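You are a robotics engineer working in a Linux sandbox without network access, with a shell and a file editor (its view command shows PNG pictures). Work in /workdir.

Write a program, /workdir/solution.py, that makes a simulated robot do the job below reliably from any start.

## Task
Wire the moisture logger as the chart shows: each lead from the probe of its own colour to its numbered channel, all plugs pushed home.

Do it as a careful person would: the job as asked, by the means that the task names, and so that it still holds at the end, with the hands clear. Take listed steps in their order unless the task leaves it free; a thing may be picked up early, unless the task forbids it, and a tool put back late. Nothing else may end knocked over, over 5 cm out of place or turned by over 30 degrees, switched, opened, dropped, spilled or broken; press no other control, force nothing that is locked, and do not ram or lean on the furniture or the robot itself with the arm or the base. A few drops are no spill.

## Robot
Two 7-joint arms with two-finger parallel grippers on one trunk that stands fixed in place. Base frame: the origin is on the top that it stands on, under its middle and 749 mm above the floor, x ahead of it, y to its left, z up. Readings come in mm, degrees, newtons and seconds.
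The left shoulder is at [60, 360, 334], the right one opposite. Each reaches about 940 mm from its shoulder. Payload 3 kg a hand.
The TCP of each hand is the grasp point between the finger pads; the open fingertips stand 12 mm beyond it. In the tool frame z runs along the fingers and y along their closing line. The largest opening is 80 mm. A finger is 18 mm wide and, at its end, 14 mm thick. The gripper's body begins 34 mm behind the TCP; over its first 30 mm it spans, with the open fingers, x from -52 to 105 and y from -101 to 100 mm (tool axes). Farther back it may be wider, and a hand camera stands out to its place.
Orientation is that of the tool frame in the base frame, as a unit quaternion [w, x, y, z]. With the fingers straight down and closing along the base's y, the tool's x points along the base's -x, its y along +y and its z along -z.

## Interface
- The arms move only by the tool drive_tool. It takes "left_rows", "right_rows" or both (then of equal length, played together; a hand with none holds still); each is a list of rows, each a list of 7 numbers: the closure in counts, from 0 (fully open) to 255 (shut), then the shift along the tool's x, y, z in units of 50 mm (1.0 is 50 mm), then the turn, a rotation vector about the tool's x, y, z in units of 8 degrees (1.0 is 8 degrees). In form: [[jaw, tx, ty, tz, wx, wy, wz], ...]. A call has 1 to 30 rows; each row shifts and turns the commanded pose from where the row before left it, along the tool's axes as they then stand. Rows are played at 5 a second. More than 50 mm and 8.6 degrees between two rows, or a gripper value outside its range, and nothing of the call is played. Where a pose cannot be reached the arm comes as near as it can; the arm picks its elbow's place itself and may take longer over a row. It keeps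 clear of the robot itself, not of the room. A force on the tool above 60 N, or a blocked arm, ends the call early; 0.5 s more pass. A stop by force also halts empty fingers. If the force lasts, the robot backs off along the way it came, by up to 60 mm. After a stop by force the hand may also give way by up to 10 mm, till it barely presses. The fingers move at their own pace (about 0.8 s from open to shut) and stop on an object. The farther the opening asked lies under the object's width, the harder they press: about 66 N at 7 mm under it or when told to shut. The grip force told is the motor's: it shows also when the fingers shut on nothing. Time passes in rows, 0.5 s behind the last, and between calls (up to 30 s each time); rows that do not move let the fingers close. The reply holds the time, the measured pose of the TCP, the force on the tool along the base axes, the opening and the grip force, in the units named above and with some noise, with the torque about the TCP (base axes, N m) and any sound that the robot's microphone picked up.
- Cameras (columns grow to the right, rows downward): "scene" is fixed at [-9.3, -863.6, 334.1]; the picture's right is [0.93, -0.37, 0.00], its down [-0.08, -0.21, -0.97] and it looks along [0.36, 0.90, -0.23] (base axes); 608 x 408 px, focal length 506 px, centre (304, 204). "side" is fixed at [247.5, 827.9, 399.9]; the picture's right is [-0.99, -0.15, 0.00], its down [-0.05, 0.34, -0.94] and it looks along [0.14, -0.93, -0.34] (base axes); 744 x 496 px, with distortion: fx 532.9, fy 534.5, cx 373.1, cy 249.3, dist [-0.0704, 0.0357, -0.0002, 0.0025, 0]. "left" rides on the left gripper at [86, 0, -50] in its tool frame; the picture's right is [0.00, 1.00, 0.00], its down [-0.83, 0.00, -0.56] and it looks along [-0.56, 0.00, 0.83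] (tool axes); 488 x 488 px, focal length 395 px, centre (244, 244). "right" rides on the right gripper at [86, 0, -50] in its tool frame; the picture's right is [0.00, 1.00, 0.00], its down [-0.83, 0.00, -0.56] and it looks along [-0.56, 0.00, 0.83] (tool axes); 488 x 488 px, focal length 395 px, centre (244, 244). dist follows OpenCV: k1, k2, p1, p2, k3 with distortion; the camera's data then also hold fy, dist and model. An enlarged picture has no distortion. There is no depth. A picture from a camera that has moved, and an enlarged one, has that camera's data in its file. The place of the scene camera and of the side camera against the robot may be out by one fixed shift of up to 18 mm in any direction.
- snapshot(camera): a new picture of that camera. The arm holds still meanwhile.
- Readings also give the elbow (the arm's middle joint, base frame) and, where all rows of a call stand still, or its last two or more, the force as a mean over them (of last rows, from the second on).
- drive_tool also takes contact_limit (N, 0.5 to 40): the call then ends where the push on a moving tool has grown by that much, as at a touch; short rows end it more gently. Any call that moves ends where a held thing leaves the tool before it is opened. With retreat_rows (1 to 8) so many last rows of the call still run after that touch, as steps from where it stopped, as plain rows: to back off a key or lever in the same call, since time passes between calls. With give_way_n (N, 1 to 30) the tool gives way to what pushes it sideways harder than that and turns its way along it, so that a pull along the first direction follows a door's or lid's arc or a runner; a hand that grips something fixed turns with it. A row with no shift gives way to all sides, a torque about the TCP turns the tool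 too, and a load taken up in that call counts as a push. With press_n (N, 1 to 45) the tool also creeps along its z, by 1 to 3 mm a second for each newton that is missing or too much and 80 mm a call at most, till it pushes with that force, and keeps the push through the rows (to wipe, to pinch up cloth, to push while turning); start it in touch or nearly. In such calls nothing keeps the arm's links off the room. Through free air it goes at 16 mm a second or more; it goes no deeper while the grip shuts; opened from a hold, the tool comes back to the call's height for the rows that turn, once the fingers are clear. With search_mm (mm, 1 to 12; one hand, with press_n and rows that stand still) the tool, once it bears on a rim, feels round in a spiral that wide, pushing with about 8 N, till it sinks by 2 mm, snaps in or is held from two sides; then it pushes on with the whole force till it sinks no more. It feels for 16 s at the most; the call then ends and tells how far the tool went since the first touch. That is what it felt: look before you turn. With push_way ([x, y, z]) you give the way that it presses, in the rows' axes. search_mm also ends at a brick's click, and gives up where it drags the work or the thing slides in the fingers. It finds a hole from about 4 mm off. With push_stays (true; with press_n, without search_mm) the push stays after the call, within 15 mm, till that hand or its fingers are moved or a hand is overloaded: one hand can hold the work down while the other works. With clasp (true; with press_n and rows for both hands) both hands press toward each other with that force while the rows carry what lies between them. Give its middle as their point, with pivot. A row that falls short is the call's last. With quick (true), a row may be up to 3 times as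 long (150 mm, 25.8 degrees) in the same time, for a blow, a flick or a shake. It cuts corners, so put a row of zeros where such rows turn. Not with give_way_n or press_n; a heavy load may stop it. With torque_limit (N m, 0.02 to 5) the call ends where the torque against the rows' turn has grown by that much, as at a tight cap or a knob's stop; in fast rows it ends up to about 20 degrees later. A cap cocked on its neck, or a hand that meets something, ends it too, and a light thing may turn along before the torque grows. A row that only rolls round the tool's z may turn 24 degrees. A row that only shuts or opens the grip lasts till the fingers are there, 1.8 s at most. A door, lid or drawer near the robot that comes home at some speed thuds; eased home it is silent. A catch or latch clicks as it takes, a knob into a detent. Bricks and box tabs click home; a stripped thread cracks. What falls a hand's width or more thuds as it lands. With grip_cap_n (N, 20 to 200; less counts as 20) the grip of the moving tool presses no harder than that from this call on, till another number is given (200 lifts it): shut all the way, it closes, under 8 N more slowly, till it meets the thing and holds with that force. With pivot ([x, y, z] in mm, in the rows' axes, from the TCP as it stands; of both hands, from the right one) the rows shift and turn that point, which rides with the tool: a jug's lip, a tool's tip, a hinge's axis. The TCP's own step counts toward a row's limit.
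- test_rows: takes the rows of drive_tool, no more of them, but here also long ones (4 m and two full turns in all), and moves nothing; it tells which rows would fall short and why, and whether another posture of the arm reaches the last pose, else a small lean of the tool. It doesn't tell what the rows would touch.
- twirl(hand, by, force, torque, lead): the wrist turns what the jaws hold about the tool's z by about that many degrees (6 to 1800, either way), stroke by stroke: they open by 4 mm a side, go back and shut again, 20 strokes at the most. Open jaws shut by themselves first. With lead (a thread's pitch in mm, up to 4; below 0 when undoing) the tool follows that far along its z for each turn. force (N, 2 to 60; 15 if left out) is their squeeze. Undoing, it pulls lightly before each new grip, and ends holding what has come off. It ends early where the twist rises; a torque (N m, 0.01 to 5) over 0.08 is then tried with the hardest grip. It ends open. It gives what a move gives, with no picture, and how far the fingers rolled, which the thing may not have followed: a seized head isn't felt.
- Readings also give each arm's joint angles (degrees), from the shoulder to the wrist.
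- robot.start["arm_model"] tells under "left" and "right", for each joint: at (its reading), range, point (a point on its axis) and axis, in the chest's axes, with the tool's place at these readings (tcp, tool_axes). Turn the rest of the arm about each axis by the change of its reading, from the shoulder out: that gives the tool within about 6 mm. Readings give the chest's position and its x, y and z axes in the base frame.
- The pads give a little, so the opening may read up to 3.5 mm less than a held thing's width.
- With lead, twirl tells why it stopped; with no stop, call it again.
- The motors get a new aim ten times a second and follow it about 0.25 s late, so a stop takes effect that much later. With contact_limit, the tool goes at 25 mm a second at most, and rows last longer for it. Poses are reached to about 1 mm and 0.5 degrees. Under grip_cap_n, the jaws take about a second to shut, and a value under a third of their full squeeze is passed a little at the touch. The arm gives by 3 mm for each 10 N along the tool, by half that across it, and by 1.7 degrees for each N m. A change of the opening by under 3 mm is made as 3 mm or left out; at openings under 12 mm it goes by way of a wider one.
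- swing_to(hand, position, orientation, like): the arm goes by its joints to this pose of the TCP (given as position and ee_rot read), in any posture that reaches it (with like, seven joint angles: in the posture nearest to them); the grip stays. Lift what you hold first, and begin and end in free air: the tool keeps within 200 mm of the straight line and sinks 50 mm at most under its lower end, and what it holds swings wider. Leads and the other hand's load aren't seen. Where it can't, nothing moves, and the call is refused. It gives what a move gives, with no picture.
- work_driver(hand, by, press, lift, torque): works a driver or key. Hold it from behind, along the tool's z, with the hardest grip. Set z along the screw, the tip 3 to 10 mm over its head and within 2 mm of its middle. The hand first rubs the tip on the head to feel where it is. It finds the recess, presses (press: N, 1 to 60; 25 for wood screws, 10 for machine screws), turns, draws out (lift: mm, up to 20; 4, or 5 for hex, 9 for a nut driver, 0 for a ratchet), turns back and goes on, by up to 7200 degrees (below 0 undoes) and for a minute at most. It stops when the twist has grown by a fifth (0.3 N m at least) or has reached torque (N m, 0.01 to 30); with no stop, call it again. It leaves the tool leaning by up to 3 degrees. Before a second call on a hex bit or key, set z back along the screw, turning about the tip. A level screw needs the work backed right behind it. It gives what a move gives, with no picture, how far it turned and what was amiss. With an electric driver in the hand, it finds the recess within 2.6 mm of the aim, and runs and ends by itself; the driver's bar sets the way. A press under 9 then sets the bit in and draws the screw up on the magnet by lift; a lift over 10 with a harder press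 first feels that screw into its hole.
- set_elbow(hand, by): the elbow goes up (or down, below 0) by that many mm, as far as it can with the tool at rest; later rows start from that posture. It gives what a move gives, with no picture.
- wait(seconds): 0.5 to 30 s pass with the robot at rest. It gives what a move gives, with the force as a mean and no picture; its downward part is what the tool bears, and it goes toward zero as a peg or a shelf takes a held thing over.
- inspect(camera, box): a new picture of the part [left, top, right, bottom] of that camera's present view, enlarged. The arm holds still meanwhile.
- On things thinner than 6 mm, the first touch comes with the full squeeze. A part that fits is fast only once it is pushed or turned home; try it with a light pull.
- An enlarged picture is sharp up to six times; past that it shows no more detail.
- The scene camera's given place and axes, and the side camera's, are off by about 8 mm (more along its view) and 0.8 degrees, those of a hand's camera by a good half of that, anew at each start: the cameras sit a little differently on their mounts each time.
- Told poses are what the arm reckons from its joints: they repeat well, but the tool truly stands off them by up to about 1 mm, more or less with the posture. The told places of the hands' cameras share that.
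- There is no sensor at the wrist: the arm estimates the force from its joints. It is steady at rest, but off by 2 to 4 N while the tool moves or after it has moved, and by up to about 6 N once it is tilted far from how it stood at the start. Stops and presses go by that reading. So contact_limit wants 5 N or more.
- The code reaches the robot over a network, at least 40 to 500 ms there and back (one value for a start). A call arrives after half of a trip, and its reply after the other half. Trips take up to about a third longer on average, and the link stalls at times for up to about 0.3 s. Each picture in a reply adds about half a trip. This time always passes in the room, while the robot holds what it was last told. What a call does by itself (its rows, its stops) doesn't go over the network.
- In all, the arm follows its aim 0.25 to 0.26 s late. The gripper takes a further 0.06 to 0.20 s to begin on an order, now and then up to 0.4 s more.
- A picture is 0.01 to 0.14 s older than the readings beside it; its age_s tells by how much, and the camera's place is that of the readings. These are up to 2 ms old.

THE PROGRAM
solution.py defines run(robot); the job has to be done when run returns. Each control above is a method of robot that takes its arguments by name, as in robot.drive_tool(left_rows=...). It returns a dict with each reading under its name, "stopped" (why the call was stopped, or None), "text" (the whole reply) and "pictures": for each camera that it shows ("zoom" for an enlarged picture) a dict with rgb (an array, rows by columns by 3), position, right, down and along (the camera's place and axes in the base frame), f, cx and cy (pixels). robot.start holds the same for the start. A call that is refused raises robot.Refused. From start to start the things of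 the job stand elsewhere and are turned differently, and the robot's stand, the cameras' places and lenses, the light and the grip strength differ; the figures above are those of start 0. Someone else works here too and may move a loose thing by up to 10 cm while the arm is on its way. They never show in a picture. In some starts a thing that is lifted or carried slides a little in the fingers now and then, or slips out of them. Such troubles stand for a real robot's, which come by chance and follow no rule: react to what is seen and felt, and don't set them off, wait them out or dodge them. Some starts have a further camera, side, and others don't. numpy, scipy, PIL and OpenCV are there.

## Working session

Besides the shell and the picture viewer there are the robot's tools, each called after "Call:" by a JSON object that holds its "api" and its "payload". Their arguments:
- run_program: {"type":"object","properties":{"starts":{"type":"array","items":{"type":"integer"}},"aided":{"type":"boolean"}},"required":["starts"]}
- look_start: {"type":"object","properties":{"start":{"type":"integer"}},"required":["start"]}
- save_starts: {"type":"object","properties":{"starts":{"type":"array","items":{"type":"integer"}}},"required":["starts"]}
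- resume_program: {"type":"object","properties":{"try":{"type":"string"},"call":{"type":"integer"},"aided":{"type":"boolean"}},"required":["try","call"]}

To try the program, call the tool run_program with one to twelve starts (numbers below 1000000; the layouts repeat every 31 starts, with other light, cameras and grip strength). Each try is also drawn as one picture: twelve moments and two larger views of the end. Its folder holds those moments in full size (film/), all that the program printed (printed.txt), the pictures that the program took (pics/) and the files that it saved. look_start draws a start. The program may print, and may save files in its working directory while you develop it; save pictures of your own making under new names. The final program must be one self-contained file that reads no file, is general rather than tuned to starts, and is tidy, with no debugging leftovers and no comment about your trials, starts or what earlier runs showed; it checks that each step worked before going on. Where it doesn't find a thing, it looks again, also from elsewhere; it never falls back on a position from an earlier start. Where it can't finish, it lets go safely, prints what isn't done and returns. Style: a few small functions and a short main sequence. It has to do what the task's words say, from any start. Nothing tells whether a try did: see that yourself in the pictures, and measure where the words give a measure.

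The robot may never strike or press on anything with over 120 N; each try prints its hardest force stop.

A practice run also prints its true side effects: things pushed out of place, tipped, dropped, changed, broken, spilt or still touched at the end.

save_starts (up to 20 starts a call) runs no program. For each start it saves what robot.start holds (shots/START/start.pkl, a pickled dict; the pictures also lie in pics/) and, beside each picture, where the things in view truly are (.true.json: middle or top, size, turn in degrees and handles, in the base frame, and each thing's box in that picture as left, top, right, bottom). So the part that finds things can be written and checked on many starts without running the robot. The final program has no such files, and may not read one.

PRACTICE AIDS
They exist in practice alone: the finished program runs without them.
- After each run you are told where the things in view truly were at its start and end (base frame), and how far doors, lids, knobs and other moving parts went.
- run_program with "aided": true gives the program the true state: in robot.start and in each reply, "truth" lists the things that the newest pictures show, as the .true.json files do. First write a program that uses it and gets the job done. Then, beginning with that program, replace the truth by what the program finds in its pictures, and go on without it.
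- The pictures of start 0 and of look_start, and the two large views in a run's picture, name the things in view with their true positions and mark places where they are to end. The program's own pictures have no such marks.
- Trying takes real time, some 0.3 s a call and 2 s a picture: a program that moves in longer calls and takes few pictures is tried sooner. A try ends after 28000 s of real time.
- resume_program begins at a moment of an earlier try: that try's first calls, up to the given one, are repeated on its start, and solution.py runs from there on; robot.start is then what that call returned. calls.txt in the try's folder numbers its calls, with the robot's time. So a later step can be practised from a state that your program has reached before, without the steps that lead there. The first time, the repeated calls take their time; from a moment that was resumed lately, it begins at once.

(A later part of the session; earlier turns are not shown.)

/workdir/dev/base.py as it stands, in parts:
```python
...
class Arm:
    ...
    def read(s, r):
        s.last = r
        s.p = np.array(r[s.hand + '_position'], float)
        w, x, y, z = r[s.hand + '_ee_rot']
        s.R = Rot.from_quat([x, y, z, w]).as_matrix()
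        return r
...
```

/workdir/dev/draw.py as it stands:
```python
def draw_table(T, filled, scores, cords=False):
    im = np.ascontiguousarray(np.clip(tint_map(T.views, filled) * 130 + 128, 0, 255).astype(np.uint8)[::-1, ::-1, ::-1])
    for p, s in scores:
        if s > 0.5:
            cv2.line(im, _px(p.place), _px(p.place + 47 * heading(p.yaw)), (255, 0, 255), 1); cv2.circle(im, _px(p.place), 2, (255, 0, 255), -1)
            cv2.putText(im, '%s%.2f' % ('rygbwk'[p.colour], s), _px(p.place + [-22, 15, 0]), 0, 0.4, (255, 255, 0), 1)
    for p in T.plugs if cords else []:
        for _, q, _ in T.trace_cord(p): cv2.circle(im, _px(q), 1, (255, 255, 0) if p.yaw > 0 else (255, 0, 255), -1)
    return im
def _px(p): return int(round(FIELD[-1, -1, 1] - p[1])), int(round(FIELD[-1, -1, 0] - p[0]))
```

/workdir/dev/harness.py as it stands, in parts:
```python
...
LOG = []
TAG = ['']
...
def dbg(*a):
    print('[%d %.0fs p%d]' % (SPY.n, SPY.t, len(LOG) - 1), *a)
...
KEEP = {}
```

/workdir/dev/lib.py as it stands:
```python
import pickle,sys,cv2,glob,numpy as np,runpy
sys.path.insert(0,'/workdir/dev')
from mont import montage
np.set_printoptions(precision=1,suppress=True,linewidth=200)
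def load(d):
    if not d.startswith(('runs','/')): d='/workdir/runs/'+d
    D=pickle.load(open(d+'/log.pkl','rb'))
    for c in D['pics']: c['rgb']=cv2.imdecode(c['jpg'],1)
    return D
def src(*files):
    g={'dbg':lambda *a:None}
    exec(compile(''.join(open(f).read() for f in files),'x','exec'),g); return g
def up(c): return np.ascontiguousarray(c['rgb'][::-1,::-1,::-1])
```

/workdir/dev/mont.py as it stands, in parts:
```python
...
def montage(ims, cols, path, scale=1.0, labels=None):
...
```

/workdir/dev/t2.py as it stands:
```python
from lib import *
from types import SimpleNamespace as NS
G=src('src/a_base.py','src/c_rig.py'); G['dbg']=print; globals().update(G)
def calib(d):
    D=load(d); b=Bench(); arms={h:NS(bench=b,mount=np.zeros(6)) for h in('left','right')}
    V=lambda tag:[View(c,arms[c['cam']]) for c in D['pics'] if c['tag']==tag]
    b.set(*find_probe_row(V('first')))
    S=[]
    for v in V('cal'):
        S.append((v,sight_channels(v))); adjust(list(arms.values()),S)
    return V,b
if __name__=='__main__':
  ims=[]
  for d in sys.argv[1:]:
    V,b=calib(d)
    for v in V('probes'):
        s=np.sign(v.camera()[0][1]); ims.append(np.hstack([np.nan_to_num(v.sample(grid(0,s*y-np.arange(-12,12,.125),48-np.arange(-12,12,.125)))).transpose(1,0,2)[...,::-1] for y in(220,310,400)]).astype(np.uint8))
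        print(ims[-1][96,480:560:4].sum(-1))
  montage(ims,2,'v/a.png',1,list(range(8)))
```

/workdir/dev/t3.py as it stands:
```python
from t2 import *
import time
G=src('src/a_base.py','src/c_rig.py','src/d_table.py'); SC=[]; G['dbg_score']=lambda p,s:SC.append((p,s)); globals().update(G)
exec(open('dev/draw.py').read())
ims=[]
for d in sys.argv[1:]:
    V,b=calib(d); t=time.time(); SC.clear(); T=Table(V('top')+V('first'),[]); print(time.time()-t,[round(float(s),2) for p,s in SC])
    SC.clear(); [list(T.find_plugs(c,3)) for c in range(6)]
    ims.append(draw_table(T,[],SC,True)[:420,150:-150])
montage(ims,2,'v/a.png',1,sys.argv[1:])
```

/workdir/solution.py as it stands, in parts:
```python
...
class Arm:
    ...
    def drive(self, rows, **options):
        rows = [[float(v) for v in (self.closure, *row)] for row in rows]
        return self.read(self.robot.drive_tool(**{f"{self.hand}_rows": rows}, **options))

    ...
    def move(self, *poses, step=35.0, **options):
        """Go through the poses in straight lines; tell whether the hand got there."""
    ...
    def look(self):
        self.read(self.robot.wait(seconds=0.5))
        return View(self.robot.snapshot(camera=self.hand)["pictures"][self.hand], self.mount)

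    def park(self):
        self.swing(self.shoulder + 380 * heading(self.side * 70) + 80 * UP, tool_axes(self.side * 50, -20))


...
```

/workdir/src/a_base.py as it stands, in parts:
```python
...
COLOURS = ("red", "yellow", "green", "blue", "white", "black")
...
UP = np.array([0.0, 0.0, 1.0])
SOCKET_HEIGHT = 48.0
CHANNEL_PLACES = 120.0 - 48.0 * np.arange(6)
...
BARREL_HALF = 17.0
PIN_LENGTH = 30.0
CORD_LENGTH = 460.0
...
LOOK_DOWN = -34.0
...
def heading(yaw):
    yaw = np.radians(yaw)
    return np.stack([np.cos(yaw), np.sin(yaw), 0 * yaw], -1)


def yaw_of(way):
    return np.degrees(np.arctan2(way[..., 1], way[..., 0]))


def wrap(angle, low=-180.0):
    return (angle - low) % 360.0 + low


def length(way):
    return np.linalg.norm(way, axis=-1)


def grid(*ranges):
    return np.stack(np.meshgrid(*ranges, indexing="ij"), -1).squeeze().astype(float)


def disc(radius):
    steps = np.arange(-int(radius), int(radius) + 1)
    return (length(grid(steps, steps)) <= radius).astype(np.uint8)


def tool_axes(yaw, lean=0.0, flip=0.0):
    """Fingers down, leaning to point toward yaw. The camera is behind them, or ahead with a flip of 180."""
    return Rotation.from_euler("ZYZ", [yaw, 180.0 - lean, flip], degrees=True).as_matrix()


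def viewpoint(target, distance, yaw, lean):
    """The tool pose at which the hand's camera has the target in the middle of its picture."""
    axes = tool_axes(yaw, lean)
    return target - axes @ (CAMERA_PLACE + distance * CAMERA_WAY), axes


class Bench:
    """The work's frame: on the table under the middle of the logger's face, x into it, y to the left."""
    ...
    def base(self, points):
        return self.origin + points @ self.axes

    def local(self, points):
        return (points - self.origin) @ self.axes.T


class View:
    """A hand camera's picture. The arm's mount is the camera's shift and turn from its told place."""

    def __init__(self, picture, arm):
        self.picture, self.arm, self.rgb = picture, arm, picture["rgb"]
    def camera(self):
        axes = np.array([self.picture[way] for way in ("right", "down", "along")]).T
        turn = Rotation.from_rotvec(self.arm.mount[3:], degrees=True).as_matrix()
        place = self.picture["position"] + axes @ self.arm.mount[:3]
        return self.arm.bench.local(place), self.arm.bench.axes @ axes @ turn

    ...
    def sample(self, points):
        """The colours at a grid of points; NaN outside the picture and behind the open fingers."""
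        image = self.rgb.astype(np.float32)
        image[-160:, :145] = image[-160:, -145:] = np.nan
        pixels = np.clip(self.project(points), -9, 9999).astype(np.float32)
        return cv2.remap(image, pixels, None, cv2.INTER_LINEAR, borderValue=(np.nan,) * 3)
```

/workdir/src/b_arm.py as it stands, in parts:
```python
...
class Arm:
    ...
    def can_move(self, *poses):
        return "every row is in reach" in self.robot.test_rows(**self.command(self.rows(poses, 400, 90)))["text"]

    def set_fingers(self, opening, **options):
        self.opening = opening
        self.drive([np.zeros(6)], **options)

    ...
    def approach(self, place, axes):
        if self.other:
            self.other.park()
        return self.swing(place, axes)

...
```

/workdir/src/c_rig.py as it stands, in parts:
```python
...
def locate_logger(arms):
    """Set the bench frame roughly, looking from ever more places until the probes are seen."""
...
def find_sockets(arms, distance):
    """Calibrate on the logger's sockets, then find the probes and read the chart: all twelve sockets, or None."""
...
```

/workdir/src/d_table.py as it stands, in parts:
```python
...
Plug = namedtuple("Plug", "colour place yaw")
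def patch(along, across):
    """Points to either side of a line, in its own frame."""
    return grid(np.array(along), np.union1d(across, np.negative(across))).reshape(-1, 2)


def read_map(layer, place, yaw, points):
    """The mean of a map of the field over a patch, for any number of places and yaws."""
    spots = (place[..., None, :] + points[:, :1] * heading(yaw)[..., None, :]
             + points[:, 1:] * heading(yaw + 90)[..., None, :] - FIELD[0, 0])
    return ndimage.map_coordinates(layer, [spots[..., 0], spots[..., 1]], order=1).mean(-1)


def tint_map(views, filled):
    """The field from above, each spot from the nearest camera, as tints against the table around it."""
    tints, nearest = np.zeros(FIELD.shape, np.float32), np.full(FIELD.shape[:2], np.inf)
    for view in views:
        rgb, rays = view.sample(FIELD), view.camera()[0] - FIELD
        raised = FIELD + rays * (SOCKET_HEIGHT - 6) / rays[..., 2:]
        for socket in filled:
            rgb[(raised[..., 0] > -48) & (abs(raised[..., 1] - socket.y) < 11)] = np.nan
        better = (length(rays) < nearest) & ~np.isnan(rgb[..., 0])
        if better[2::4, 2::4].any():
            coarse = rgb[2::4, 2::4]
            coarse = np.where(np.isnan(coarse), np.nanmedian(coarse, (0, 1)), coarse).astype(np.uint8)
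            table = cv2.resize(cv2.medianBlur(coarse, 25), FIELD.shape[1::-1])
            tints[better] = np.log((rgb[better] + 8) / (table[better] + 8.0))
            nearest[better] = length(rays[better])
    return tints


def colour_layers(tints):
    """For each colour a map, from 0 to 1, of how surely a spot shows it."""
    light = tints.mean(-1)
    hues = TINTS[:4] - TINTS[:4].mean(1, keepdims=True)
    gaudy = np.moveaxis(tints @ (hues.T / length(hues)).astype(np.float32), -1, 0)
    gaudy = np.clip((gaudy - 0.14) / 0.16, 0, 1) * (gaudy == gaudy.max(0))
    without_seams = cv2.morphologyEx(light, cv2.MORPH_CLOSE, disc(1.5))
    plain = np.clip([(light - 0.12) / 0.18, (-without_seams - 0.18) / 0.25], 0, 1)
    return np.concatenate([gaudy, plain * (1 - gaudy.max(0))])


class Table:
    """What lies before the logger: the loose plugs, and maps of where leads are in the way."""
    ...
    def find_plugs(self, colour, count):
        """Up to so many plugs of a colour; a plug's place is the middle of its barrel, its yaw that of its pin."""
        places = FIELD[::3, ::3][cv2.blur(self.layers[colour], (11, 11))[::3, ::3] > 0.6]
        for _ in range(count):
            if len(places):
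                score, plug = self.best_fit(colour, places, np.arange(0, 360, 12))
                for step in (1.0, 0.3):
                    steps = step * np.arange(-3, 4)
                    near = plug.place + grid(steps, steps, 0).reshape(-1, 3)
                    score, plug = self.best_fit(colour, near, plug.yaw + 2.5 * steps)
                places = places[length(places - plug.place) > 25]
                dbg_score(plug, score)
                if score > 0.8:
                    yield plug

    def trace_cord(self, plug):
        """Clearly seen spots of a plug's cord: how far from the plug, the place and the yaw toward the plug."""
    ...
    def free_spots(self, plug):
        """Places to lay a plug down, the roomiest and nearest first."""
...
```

View /workdir/v/a.png

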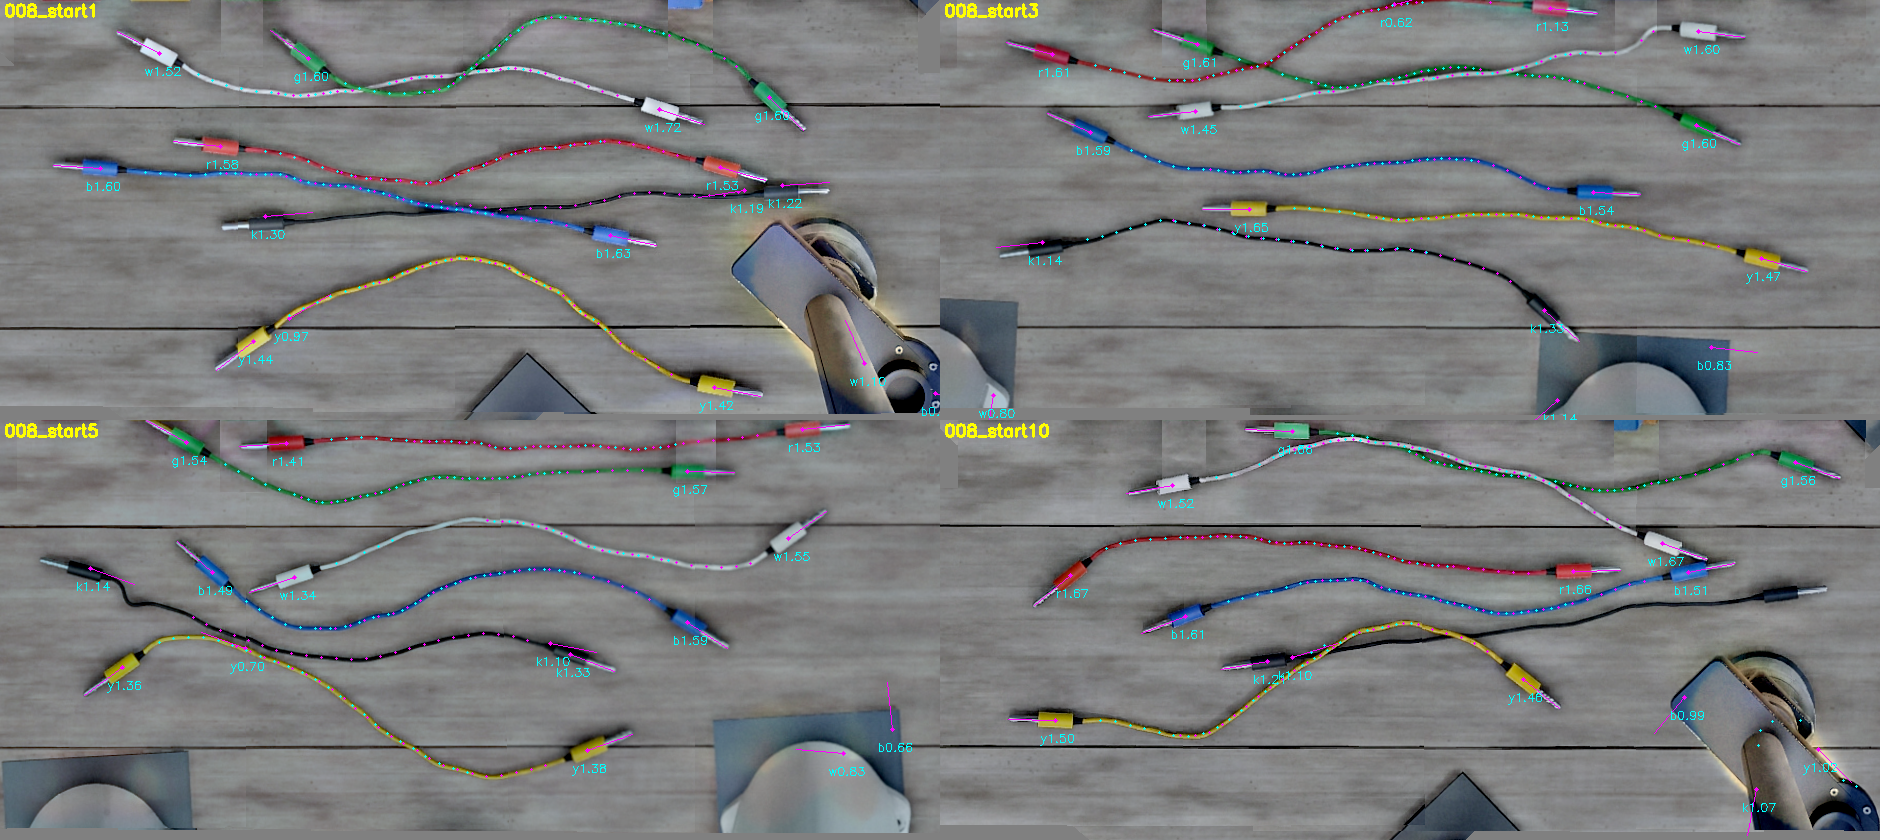

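```bash
cd /workdir && cat > dev/t4.py <<'E'
from t2 import *
G=src('src/a_base.py','src/c_rig.py','src/d_table.py'); G['dbg_score']=lambda p,s:None; globals().update(G)
K={'008_start1':[(-228,203,93),(-196,-312,-87)],'008_start3':[(-252,365,100),(-312,-134,-135)],'008_start5':[(-155,385,70),(-238,-100,-110)],'008_start10':[(-246,140,98),(-198,-370,-83)]}
ims=[]
for d,ks in K.items():
    V,b=calib(d)
    for x,y,a in ks:
        p=np.array([x,y,6.]); vs=sorted(V('top')+V('close'),key=lambda v:length(v.camera()[0]-p)); n=0
        for v in vs:
            P=p+grid(np.arange(-20,20,.25),np.arange(-50,55,.25),0)@np.array([heading(a+90),heading(a),UP]); s=v.sample(P)
            if np.isnan(s).any() or n==2: continue
            n+=1; t=np.log((s+8)/(np.median(s[[0,-1]],(0,1))+8)); ims.append(np.clip(t*100+150,0,255).astype(np.uint8)[...,::-1])
            print(len(ims)-1,np.rint(t[20:140:8,170:230].mean((1,2))*100).astype(int),np.rint(t[50:110:4,290:370].mean((1,2))*100).astype(int))
montage(ims,4,'v/a.png',1,list(range(len(ims))))
E
python3 dev/t4.py
```

```text
0 [-23 -37 -57 -73 -66 -92 -75 -55 -33 -34 -49 -13 -27 -13  -8] [-47 -55 -65 -73 -78 -41 -15 -10  63  68  54  -4 -45 -40 -33]
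1 [-44 -59 -71 -75 -70 -84 -69 -53 -25 -20 -42 -19 -14 -13 -12] [-52 -59 -66 -75 -75 -46 -29   3  58  81  60   2 -25 -19 -16]
2 [-27 -35 -42 -43 -48 -39 -21 -34 -54 -65 -61 -69 -57 -42 -17] [-20 -21 -20 -24  -6  77  76  33  20 -19 -38 -36 -29 -26 -19]
3 [ -15  -25  -49  -65  -77 -113 -110  -92  -59  -36  -54  -76  -18  -15  -11] [-32 -36 -39 -44 -51 -50 -39 -10  39  56  23 -19 -18 -13 -12]
4 [ -11  -14  -20  -38  -68  -41  -41  -69  -93 -104  -68  -53  -41  -27  -15] [-33 -37 -42 -42 -20  17  38  37  39  37   4 -47 -75 -65 -54]
5 [ -15  -23  -36  -49  -61 -119 -109  -91  -61  -56  -88  -72  -18  -14   -9] [-13 -18 -25 -32 -39 -42 -44 -48 -48 -43 -27  13  38  19 -17]
6 [  -4   -8  -13  -17  -51  -61  -40  -55  -87 -107 -101  -61  -45  -32  -20] [ -9 -10 -12  -9  11  37  48  40  11 -25 -45 -44 -35 -29 -26]
7 [ -24  -41  -50  -58  -75 -115 -104  -86  -55  -48  -76  -34  -26  -20  -18] [-49 -49 -52 -62 -60 -46 -53   7  67  59   2 -39 -25 -17 -13]
8 [  6  12  16  18  20  22  21  18  15  10   4  -4  -9  -9 -77] [26 27 27 27 25 24 24 22 21 21 22 25 26 27 27]
```

View /workdir/v/a.png

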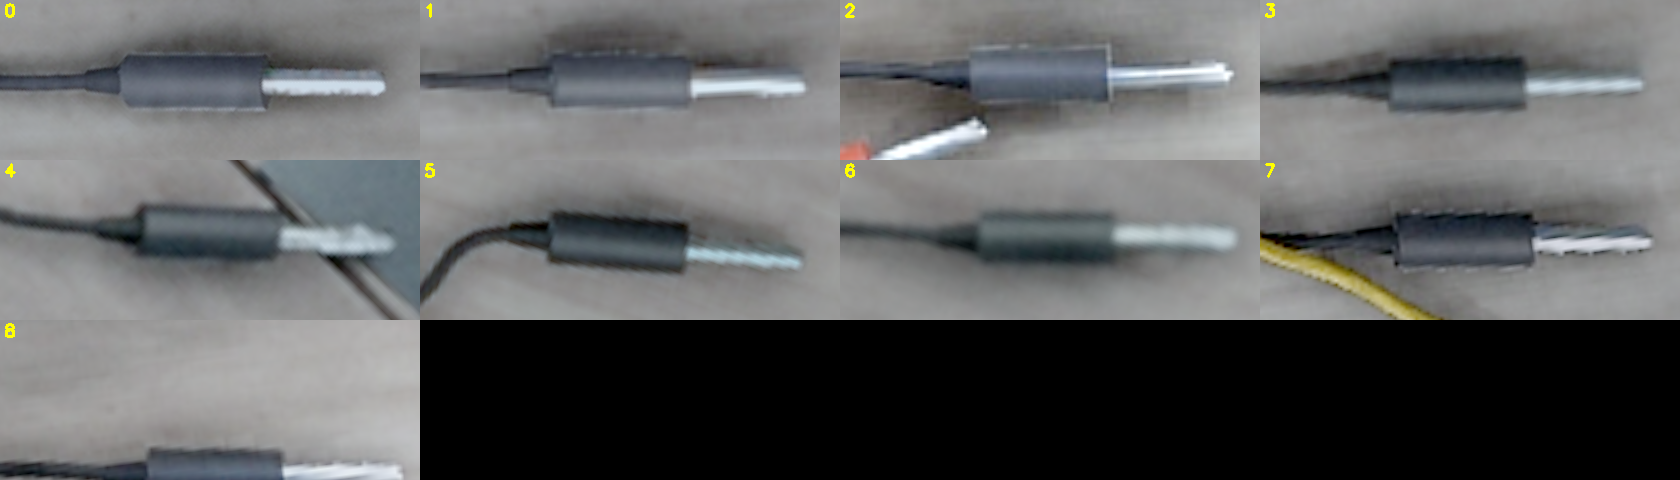

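```bash
cd /workdir && python3 - <<'E'
s=open('dev/t4.py').read()
s=s.replace("t=np.log((s+8)/(np.median(s[[0,-1]],(0,1))+8)); ims.append(np.clip(t*100+150,0,255).astype(np.uint8)[...,::-1])","t=np.log((s+2)/(np.median(s[[0,-1]],(0,1))+2)); t-=t.mean(-1,keepdims=True); ims.append(np.clip(t*800+128,0,255).astype(np.uint8)[...,::-1]); t=t[...,2:]-t[...,:1]")
s=s.replace(",np.rint(t[50:110:4,290:370].mean((1,2))*100).astype(int))",",np.median(s[[0,-1]],(0,1)))")
open('dev/t5.py','w').write(s)
E
python3 dev/t5.py
```

```text
0 [ 1  1 -1 -4  8 19 21 20 19 19 19 14 -1  1  0] [144.  123.2 108. ]
1 [-1 -2 -4 -3  8 17 20 18 16 16 17 10  2  0 -2] [124.3 105.6  95.5]
2 [-3 -1 -3  5 17 22 29 32 26 27 11 -2 -5 -2  0] [76.4 73.4 71.4]
3 [ 1  1 -3 -5  1 10 22 18 16 16 15  6  3 -3 -1] [157.9 132.4 116.1]
4 [-1 -2 -1  6 14 17 17 19 23 22 14  3  2  2  2] [143.2 123.3 111.8]
5 [ 0 -1 -2 -2  3 -2 13 14 17 17 10 -3  2 -1 -1] [197.5 141.  114.1]
6 [-1 -1 -1  1  5 13 14 14 17 20 13  7  1  1  2] [144.8 125.5 123. ]
7 [ 0  0  0  0  8 22 23 18 14 14 15  6 -1 -1 -1] [128.6 125.4 114.2]
8 [-2 -2 -2 -3 -2 -1 -2 -2 -2 -4 -4 -4 -6  1  9] [107.8 100.4  97.9]
```

View /workdir/v/a.png

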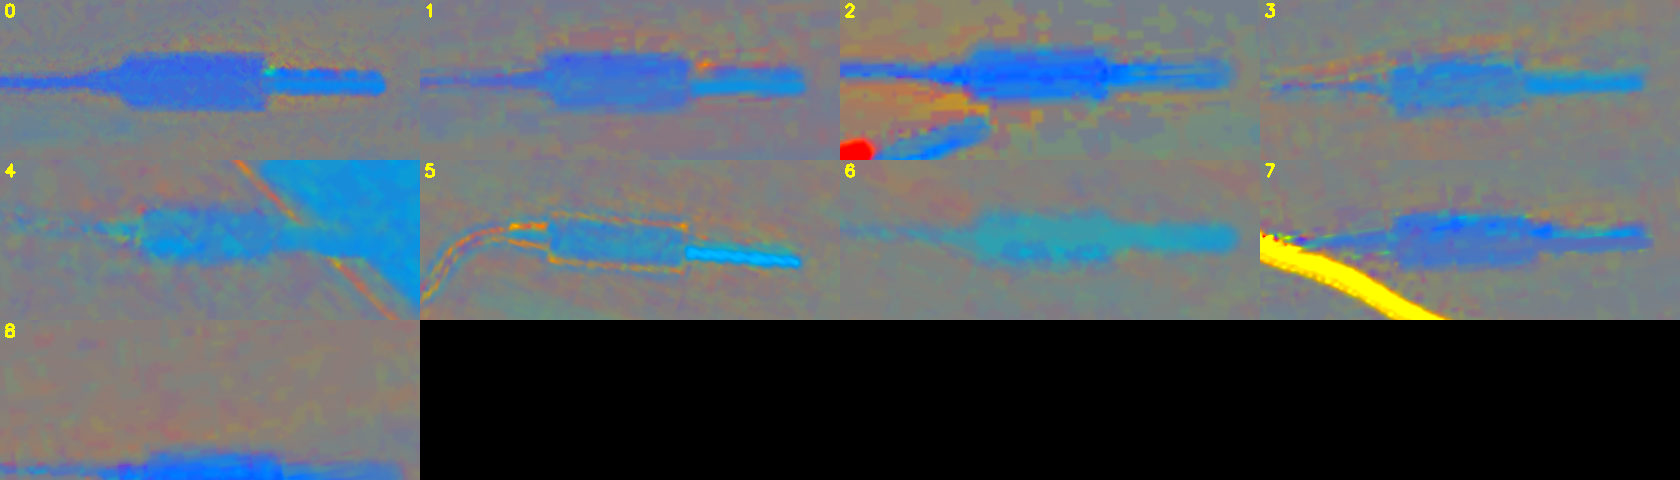

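```bash
cd /workdir && cat > dev/ed.py <<'E'
def ed(f,*pairs):
    s=open('/workdir/'+f).read()
    for a,b in zip(pairs[::2],pairs[1::2]):
        assert s.count(a)==1,(f,s.count(a),a)
        s=s.replace(a,b)
    open('/workdir/'+f,'w').write(s)
E
python3 - <<'E'
import sys; sys.path.insert(0,'dev')
from ed import ed
ed('src/d_table.py',"np.log((rgb[better] + 8) / (table[better] + 8.0))","np.log((rgb[better] + 4) / (table[better] + 4.0))",
'''    gaudy = np.moveaxis(tints @ (hues.T / length(hues)).astype(np.float32), -1, 0)
    gaudy = np.clip((gaudy - 0.14) / 0.16, 0, 1) * (gaudy == gaudy.max(0))
    without_seams = cv2.morphologyEx(light, cv2.MORPH_CLOSE, disc(1.5))
    plain = np.clip([(light - 0.12) / 0.18, (-without_seams - 0.18) / 0.25], 0, 1)
    return np.concatenate([gaudy, plain * (1 - gaudy.max(0))])
''','''    gaudy = np.moveaxis(tints @ (hues.T / length(hues)), -1, 0)
    gaudy = ramp(gaudy / length(hues)[:, None, None], 0.33, 0.55) * (gaudy == gaudy.max(0))
    # Unlike a shadow, a black barrel is bluer than the wood; a black cord is narrow, but wider than a seam.
    barrel = ramp(light, 0, -0.2) * ramp(cv2.blur(tints[..., 2] - tints[..., 0], (2, 2)), 0.04, 0.12)
    seamless = cv2.morphologyEx(light, cv2.MORPH_CLOSE, disc(1.5))
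    cord = ramp(seamless - 1.5 * cv2.morphologyEx(np.minimum(seamless, 0), cv2.MORPH_BLACKHAT, disc(5)), -0.8, -1.2)
    plain = np.array([ramp(light, 0.12, 0.3), np.maximum(barrel, cord)])
    return np.concatenate([gaudy, plain * (1 - gaudy.max(0))], dtype=np.float32)
''','''def colour_layers(''','''def ramp(value, zero, one):
    return np.clip((value - zero) / (one - zero), 0, 1)


def colour_layers(''',"cv2.blur(tints[..., 2] - tints[..., 0], (2, 2))","tints[..., 2] - tints[..., 0]",
'''> 0.6]
        for _ in range(count):''','''> 0.55]
        places = places[~self.views[0].arm.bench.on_robot(places)]
        for _ in range(count):''')
ed('src/a_base.py','''        return (points - self.origin) @ self.axes.T
''','''        return (points - self.origin) @ self.axes.T

    def on_robot(self, points):
        """Whether points are over the feet of the robot's arms or of its trunk."""
        x, y, _ = self.base(points).T
        return ((x < 152) & (abs(abs(y) - 360) < 92)) | ((x < 85) & (abs(y) < 60))
''')
E
cat > src/e_plan.py <<'E'


# ---------------------------------------------------------------- choosing a grip

Grip = namedtuple("Grip", "turns leans shifts tips opening widths squeeze cost")
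FIRM = Grip([0], [0, -16, 16], [-3, -9, 4], 0.0, 21, (11, 14.5), 200, 0)
BY_SIDES = Grip([0, -18, 18], [0, -16, 16, 30], [0, -9], 0.0, 25, (10, 15), 40, 2)
BY_ENDS = Grip([90, -90, 105, 75, -75, -105], [0, 16, 30], [0, -6], 9.5, 45, (29, 38), 40, 2.3)
BY_CORD = Grip([0], [0], [0], 0.0, 15, (1.5, 6), 20, 3)

Hold = namedtuple("Hold", "cost arm plug grip behind place yaw lean flip")
HAND_BODY = np.vstack([part.reshape(-1, 3) for part in (
    *(grid([-x, x], np.linspace(-101, 101, 15), z) for x, z in ((21, -34), (27, -50), (32, -90))),
    grid([-52, -42, -32, 60, 90], [-18, 0, 18], -45), grid(105, [-18, 18], -65))])


def is_clear(pose, opening, bench, filled):
    """Whether the hand keeps off the table, the logger, the probes, the robot and the plugs that are in."""
    fingers = np.vstack([grid([-9, 9], [-opening / 2 - 14, opening / 2 + 14], 12),
                         grid([-13, 13], [-opening / 2 - 20, opening / 2 + 20], -25)]).reshape(-1, 3)
    points = pose[0] + np.vstack([HAND_BODY, fingers]) @ pose[1].T
    x, y, z = points.T
    plugged = (x > -65) & (abs(y[:, None] - [socket.y for socket in filled]) < 11).any(1)
    top = np.select([(x > -3) & (abs(y) < 155), (x > -3) & (abs(y) < 435), plugged, (x > -6) & (abs(y) < 435)],
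                    [105.5, 71, 56, 35], -9)
    return (z > top).all() and z[:len(HAND_BODY)].min() > 16 and not bench.on_robot(points).any()


def pose_of(hold):
    return hold.place, tool_axes(hold.yaw, hold.lean, hold.flip)


def carried(hold, place, turn):
    """The hand's pose once the plug's middle has been brought to a place and turned by so much."""
    shift = Rotation.from_euler("Z", turn, degrees=True).apply(hold.place - hold.plug.place)
    return place + shift, tool_axes(hold.yaw + turn, hold.lean, hold.flip)


def crowding(table, plug, grip, place, yaw):
    """0 where no lead is in the way of the fingers, 1 or more where they have no room."""
    sweep = patch(range(-10, 11, 2), np.arange(grip.widths[1] / 2 + 3, grip.opening / 2 + 15))
    in_the_way = read_map(table.other_plugs[plug.colour], place, yaw, sweep) / 0.03
    if grip is not BY_CORD:
        in_the_way += 4 * max(0, 0.9 - read_map(table.layers[plug.colour], plug.place, plug.yaw, table.BARREL))
    if grip is not BY_ENDS:
        cords = read_map(table.leads, place, yaw, sweep) / 0.04
        in_the_way += min(cords, 0.7) if grip is BY_SIDES else cords
    return in_the_way


def holds(table, plug, arms, filled, setbacks):
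    """All the ways to take hold of a plug, or of its cord, that have room and are in reach."""
    spots = [(grip, 0, plug.place, plug.yaw) for grip in (FIRM, BY_SIDES, BY_ENDS)]
    for grip, behind, spot, way in spots + [(BY_CORD, *spot) for spot in table.trace_cord(plug)]:
        for turn, shift in itertools.product(grip.turns, grip.shifts):
            yaw = way + turn
            place = (spot + shift * heading(yaw)) * [1, 1, 0]
            crowd = crowding(table, plug, grip, place, yaw)
            if crowd >= 1:
                continue
            cost = grip.cost + 1.5 * crowd + behind / 90 + abs(wrap(4 * turn)) / 80 + abs(shift - grip.shifts[0]) / 20
            for arm, lean, flip in itertools.product(arms, grip.leans, (0, 180)):
                axes = tool_axes(yaw, lean, flip)
                pose = place + (grip.tips + abs(axes[2]) @ [9, 0, 12]) * UP, axes
                strain = arm.strain(pose)
                if strain < 1 and is_clear(pose, grip.opening, arm.bench, filled):
                    failed = sum(1.5 + 3 * (old.arm is arm and old.flip == flip) for old in setbacks
                                 if old.grip is grip and length(old.place - pose[0]) < 35)
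                    yield Hold(cost + strain + failed + abs(lean) / 80, arm, plug, grip, behind, pose[0], yaw, lean, flip)


def home_pose(hold, socket):
    return carried(hold, np.array([-BARREL_HALF, socket.y, SOCKET_HEIGHT - 1]), -hold.plug.yaw)


def is_workable(hold, goal, filled):
    return hold.arm.strain(pose_of(hold), goal) < 1 and is_clear(goal, hold.grip.opening, hold.arm.bench, filled)


def is_handy(plug, socket, arms, filled):
    """Whether a plug that lay so could go straight into its socket."""
    for arm, lean, flip in itertools.product(arms, FIRM.leans, (0, 180)):
        hold = Hold(0, arm, plug, FIRM, 0, plug.place - 3 * heading(plug.yaw) + 8 * UP, plug.yaw, lean, flip)
        home = home_pose(hold, socket)
        if (arm.strain(pose_of(hold), home) < 0.7 and is_workable(hold, home, filled)
                and is_clear((hold.place + [15, 0, 0], pose_of(hold)[1]), FIRM.opening, arm.bench, filled)):
            return True
    return False


def resting_pose(table, hold, socket, filled):
    """Where to let go so that the plug comes to lie in a free and handy spot, or None."""
    arm, plug = hold.arm, hold.plug
    for spot in table.free_spots(plug)[:150]:
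        if hold.behind > 100:
            turns = [wrap(yaw_of(plug.place - spot) - hold.yaw)]
        else:
            turns = [-plug.yaw / 2, 0]
        for turn in turns:
            goal, yaw = carried(hold, spot, turn), plug.yaw + turn
            if hold.behind > 100:
                yaw = hold.yaw + turn
                goal = spot - hold.behind * heading(yaw) + (hold.place - spot) * UP, goal[1]
            slack = all(length(goal[0] - [-44, end.y, 0]) < CORD_LENGTH - hold.behind - 30
                        for end in filled if end.colour == plug.colour)
            if (slack and abs(turn) < 100 and is_workable(hold, goal, filled)
                    and is_handy(Plug(plug.colour, spot, wrap(yaw)), socket, (arm, arm.other), filled)):
                return goal
    return None


def socket_for(plug, plugs, empty):
    """A lead's left end goes into the left one of its sockets, so that its cord makes no loop."""
    mates = [mate for mate in plugs if mate.colour == plug.colour and mate is not plug]
    is_left = plug.place[1] > mates[0].place[1] if mates else plug.yaw > 0
    return (max if is_left else min)(socket for socket in empty if socket.colour == plug.colour)


def plans(table, plugs, arms, sockets, filled, setbacks):
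    """Hold, goal pose and socket, the best first; plugs near the logger go before wired leads cover them."""
    options = []
    for plug in plugs:
        socket = socket_for(plug, table.plugs, [socket for socket in sockets if socket not in filled])
        wait = min(-plug.place[0], 220) / 33 + 0.6 * (socket.y in CHANNEL_PLACES)
        for hold in holds(table, plug, arms, filled, setbacks):
            strain = hold.arm.strain(pose_of(hold), home_pose(hold, socket)) if hold.grip is FIRM else 0.3
            options.append((hold.cost + wait + strain, hold, socket))
    for _, hold, socket in sorted(options, key=lambda option: option[0]):
        goal = home_pose(hold, socket) if hold.grip is FIRM else resting_pose(table, hold, socket, filled)
        if goal and is_workable(hold, goal, filled):
            yield hold, goal, socket
E
cat > src/f_act.py <<'E'


# ---------------------------------------------------------------- handling

def raised(pose, height, x=0.0):
    """The pose at another height, and no nearer to the logger than x."""
    return np.array([min(pose[0][0], x), pose[0][1], height]), pose[1]


def shifted(pose, x=0.0, z=0.0):
    return pose[0] + [x, 0, z], pose[1]


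def route(start, goal):
    """Low over the leads, and far enough from the logger to turn the hand."""
    return raised(start, 85), raised(start, 85, -125), raised(goal, 85, -125), raised(goal, 85), goal


def take(hold):
    """Lower the fingers until they touch, and shut them; tell whether they hold what they should."""
    arm, pose = hold.arm, pose_of(hold)
    if not arm.move(raised(pose, 130), raised(pose, 95)):
        return False
    if arm.move(shifted(pose, z=12), step=20, contact_limit=9):
        arm.move(shifted(pose, z=-3), step=3, contact_limit=6)
    arm.set_fingers(0.0, grip_cap_n=hold.grip.squeeze)
    dbg('  took', arm.place - hold.place, arm.reply[f"{arm.hand}_grip_width"]); dbg_snap(arm)
    return arm.holds(hold.grip)


def let_go(arm, opening):
    arm.set_fingers(opening)
    arm.move(raised((arm.place, arm.axes), 110), step=20, contact_limit=12)


def lay_down(hold, pose):
    arm = hold.arm
    arrived = arm.move(*route((arm.place, arm.axes), shifted(pose, z=1)), contact_limit=12)
    if not arrived:
        arm.move(raised((arm.place, arm.axes), pose[0][2] + 1), step=10, contact_limit=6)
    dbg('  laid', arrived, arm.place - pose[0], arm.reply[f"{arm.hand}_grip_width"]); dbg_snap(arm)
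    return arrived


def push(arm, **options):
    arm.drive(np.zeros((2, 6)), press_n=45, push_way=arm.axes[0].tolist(), **options)


def plug_in(hold, home):
    """Bring the held plug before its socket and push it home; put it back if that fails."""
    arm = hold.arm
    ready = shifted(home, x=-PIN_LENGTH - 9)
    if arm.move(*route((arm.place, arm.axes), ready), contact_limit=12) and arm.holds(FIRM):
        arm.move(ready)
        dbg_snap(arm)
        push(arm, search_mm=7)
        dbg('  pushed', arm.place - home[0], 'snap' in arm.reply['text'], arm.reply[f"{arm.hand}_grip_width"]); dbg_snap(arm)
        if "snap" in arm.reply["text"]:
            return True
        arm.move((np.r_[ready[0][0], arm.place[1:]], arm.axes), step=10)
    if arm.holds(FIRM):
        lay_down(hold, pose_of(hold))
    return False


def carry_out(hold, goal, socket, filled):
    """Take the plug to its socket or its resting place; tell whether it got there."""
    arm, done = hold.arm, False
    if take(hold):
        goal = shifted(goal, z=arm.place[2] - hold.place[2])
        done = plug_in(hold, goal) if hold.grip is FIRM else lay_down(hold, goal)
    if done and hold.grip is FIRM:
        filled[socket] = arm, (arm.place, goal[1])
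    let_go(arm, hold.grip.opening + 2)
    return done


def get_ready(hold, goal):
    """Bring the hand over the hold; tell whether the arm can go the whole way from there."""
    arm, pose = hold.arm, pose_of(hold)
    there = arm.approach(*pose)
    arm.opening = hold.grip.opening
    return there and arm.can_move(raised(pose, 130), pose, *route(pose, goal))


def survey(arm, x):
    """Pictures of the whole field, by this arm if it reaches all the viewpoints."""
    for arm in (arm, arm.other):
        poses = [viewpoint(np.array([x, arm.side * y, 0]), 440, -90 * arm.side, lean)
                 for y, lean in ((-270, -18), (40, LOOK_DOWN), (370, LOOK_DOWN))]
        if arm.strain(*poses) < 1:
            break
    return [arm.look(*pose) for pose in poses]


def handle_one_plug(table, arms, sockets, filled, setbacks):
    """Look closely at the most pressing plug and move it on. Gives the arm that did, or None if there is none."""
    first = next(plans(table, table.plugs, arms, sockets, filled, setbacks), None)
    dbg_plan('plan', table, filled, first)
    if first is None:
        return None
    aim, arm = first[0], first[0].arm
    close = arm.look(*viewpoint(aim.place, 230, yaw_of(aim.place - arm.shoulder) - 45 * arm.side, LOOK_DOWN))
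    table = Table(table.views + [close], filled)
    same = [plug for plug in table.plugs if plug.colour == aim.plug.colour and length(plug.place - aim.plug.place) < 30]
    for hold, goal, socket in itertools.islice(plans(table, same, arms, sockets, filled, setbacks), 3):
        dbg_plan(' close', table, filled, (hold, goal, socket))
        if get_ready(hold, goal):
            if not carry_out(hold, goal, socket, filled):
                setbacks.append(hold)
            return hold.arm
        dbg('  NOT READY')
        setbacks.append(hold)
    setbacks.append(aim)
    return arm


def is_home(arm, pose):
    """Take hold of a plug that was put in and press it home once more; tell whether it is still there."""
    arm.approach(*pose)
    arm.opening = FIRM.opening + 2
    if not (arm.move(raised(pose, 130), raised(pose, 100)) and arm.move(pose, step=15, contact_limit=9)):
        return True
    arm.set_fingers(0.0, grip_cap_n=FIRM.squeeze)
    there = arm.holds(FIRM)
    if there:
        push(arm)
    dbg('check', pose[0][1].round(), there, arm.place - pose[0], 'snap' in arm.reply['text'])
    let_go(arm, FIRM.opening + 2)
    return there


def wire(arms, sockets):
    """Fill the sockets one by one and check them all at the end. Gives those that are filled."""
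    filled, setbacks, arm, idle = {}, [], arms[0], 0
    for _ in range(70):
        table = Table(survey(arm, (-215, -130, -290)[idle // 2]), filled)
        worker = handle_one_plug(table, arms, sockets, filled, setbacks)
        arm, idle = (worker, 0) if worker else (arm.other, idle + 1)
        if len(filled) == len(sockets):
            filled = {socket: seat for socket, seat in sorted(filled.items(), key=lambda item: item[1][0].side)
                      if is_home(*seat)}
        if len(filled) == len(sockets) or idle == 6:
            break
    return filled


def run(robot):
    bench = Bench()
    arms = [Arm(robot, "left", bench), Arm(robot, "right", bench)]
    sockets = locate_logger(arms) and (find_sockets(arms, 300) or find_sockets(arms, 330))
    if not sockets:
        print("Nothing is wired: the logger, the probes or the chart could not be made out.")
        return
    dbg([(COLOURS[c], round(y)) for c, y in sockets]); KEEP.update(bench=(bench.origin, bench.yaw), mounts={a.hand: a.mount for a in arms})
    filled = wire(arms, sockets)
    dbg_end(arms, sockets)
    for arm in arms:
        arm.park()
    for socket in sockets:
        if socket not in filled:
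            print(f"Not done: the {COLOURS[socket.colour]} lead is not in its",
                  "channel." if socket.y in CHANNEL_PLACES else "probe.")
E
cat > dev/hooks.py <<'E'

SCORES = []
import os
def dbg_score(p, s): SCORES.append((p, s))
def dbg_snap(arm): arm.robot.snapshot(camera=arm.hand)
def dbg_plan(tag, table, filled, plan):
    im = draw_table(table, filled, SCORES[:]); SCORES.clear()
    KEEP.setdefault('tables', {})[SPY.n] = dict(views=[i for v in table.views for i, c in enumerate(LOG) if c['position'] is v.picture['position']], filled=[tuple(s) for s in filled])
    if plan:
        h, goal, s = plan
        name = [k for k in ('FIRM', 'BY_SIDES', 'BY_ENDS', 'BY_CORD') if globals()[k] is h.grip][0]
        dbg(tag, len(filled), len(table.plugs), COLOURS[h.plug.colour], '(%.0f,%.0f,%.0f)' % (*h.plug.place[:2], h.plug.yaw), name, h.behind or '', h.arm.hand, 'lean', h.lean, 'flip', h.flip, 'cost %.1f' % h.cost, '-> (%.0f,%.0f)' % tuple(goal[0][:2]), 'sock %.0f' % s.y)
        for (p, A), col in ((pose_of(h), (0, 255, 255)), (goal, (0, 128, 255))):
            for k in (-1, 1):
                cv2.polylines(im, [np.array([_px(p + A[:, 0] * u + A[:, 1] * k * (h.grip.opening / 2 + v)) for u, v in ((-9, 0), (9, 0), (9, 14), (-9, 14))])], True, col, 1)
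    else: dbg(tag, len(filled), len(table.plugs), None)
    os.makedirs('maps', exist_ok=True); cv2.imwrite('map_%04d.jpg' % SPY.n, im)
def dbg_end(arms, sockets):
    seen = {}
    for arm, y in ((arms[0], 310), (arms[0], 0), (arms[1], -310)):
        TAG[0] = 'end'; arm.look(*viewpoint(np.array([-45., y, 48]), 300, 0, -20))
        for t in SPY.truth or []:
            if 'plug' in t['name']: seen[tuple(t['centre'])] = t['name'][:3], arms[0].bench.local(np.array(t['centre'])).round().astype(int).tolist()
    dbg('END', str(sorted(seen.values(), key=lambda s: -s[1][1])).replace(' ', '').replace("'", ''))
E
cat > dev/build.sh <<'E'
#!/bin/sh
cd /workdir
cat src/*.py dev/harness.py dev/draw.py dev/hooks.py > solution.py
python3 -c "import solution"
E
chmod +x dev/build.sh; sed -i "s/os.makedirs('maps', exist_ok=True); //" dev/hooks.py; dev/build.sh; python3 dev/t3.py 008_start1 008_start3 008_start5 008_start10; df -h . | tail -1
```

```text
0.8173694610595703 [1.66, 1.66, 1.62, 1.48, 1.66, 1.6, 1.7, 1.67, 1.68, 1.73, 1.46, 1.3]
0.7934119701385498 [1.68, 1.2, 1.65, 1.69, 1.67, 1.64, 1.67, 1.62, 1.49, 1.64, 1.59, 1.56]
0.6883251667022705 [1.58, 1.66, 1.55, 1.59, 1.65, 1.57, 1.61, 1.67, 1.55, 1.56, 1.49, 1.43]
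0.7985241413116455 [1.68, 1.66, 1.61, 1.56, 1.62, 1.64, 1.63, 1.6, 1.68, 1.52, 1.58, 1.58]
/dev/vda        252G  1.8G   80G   3% /
```

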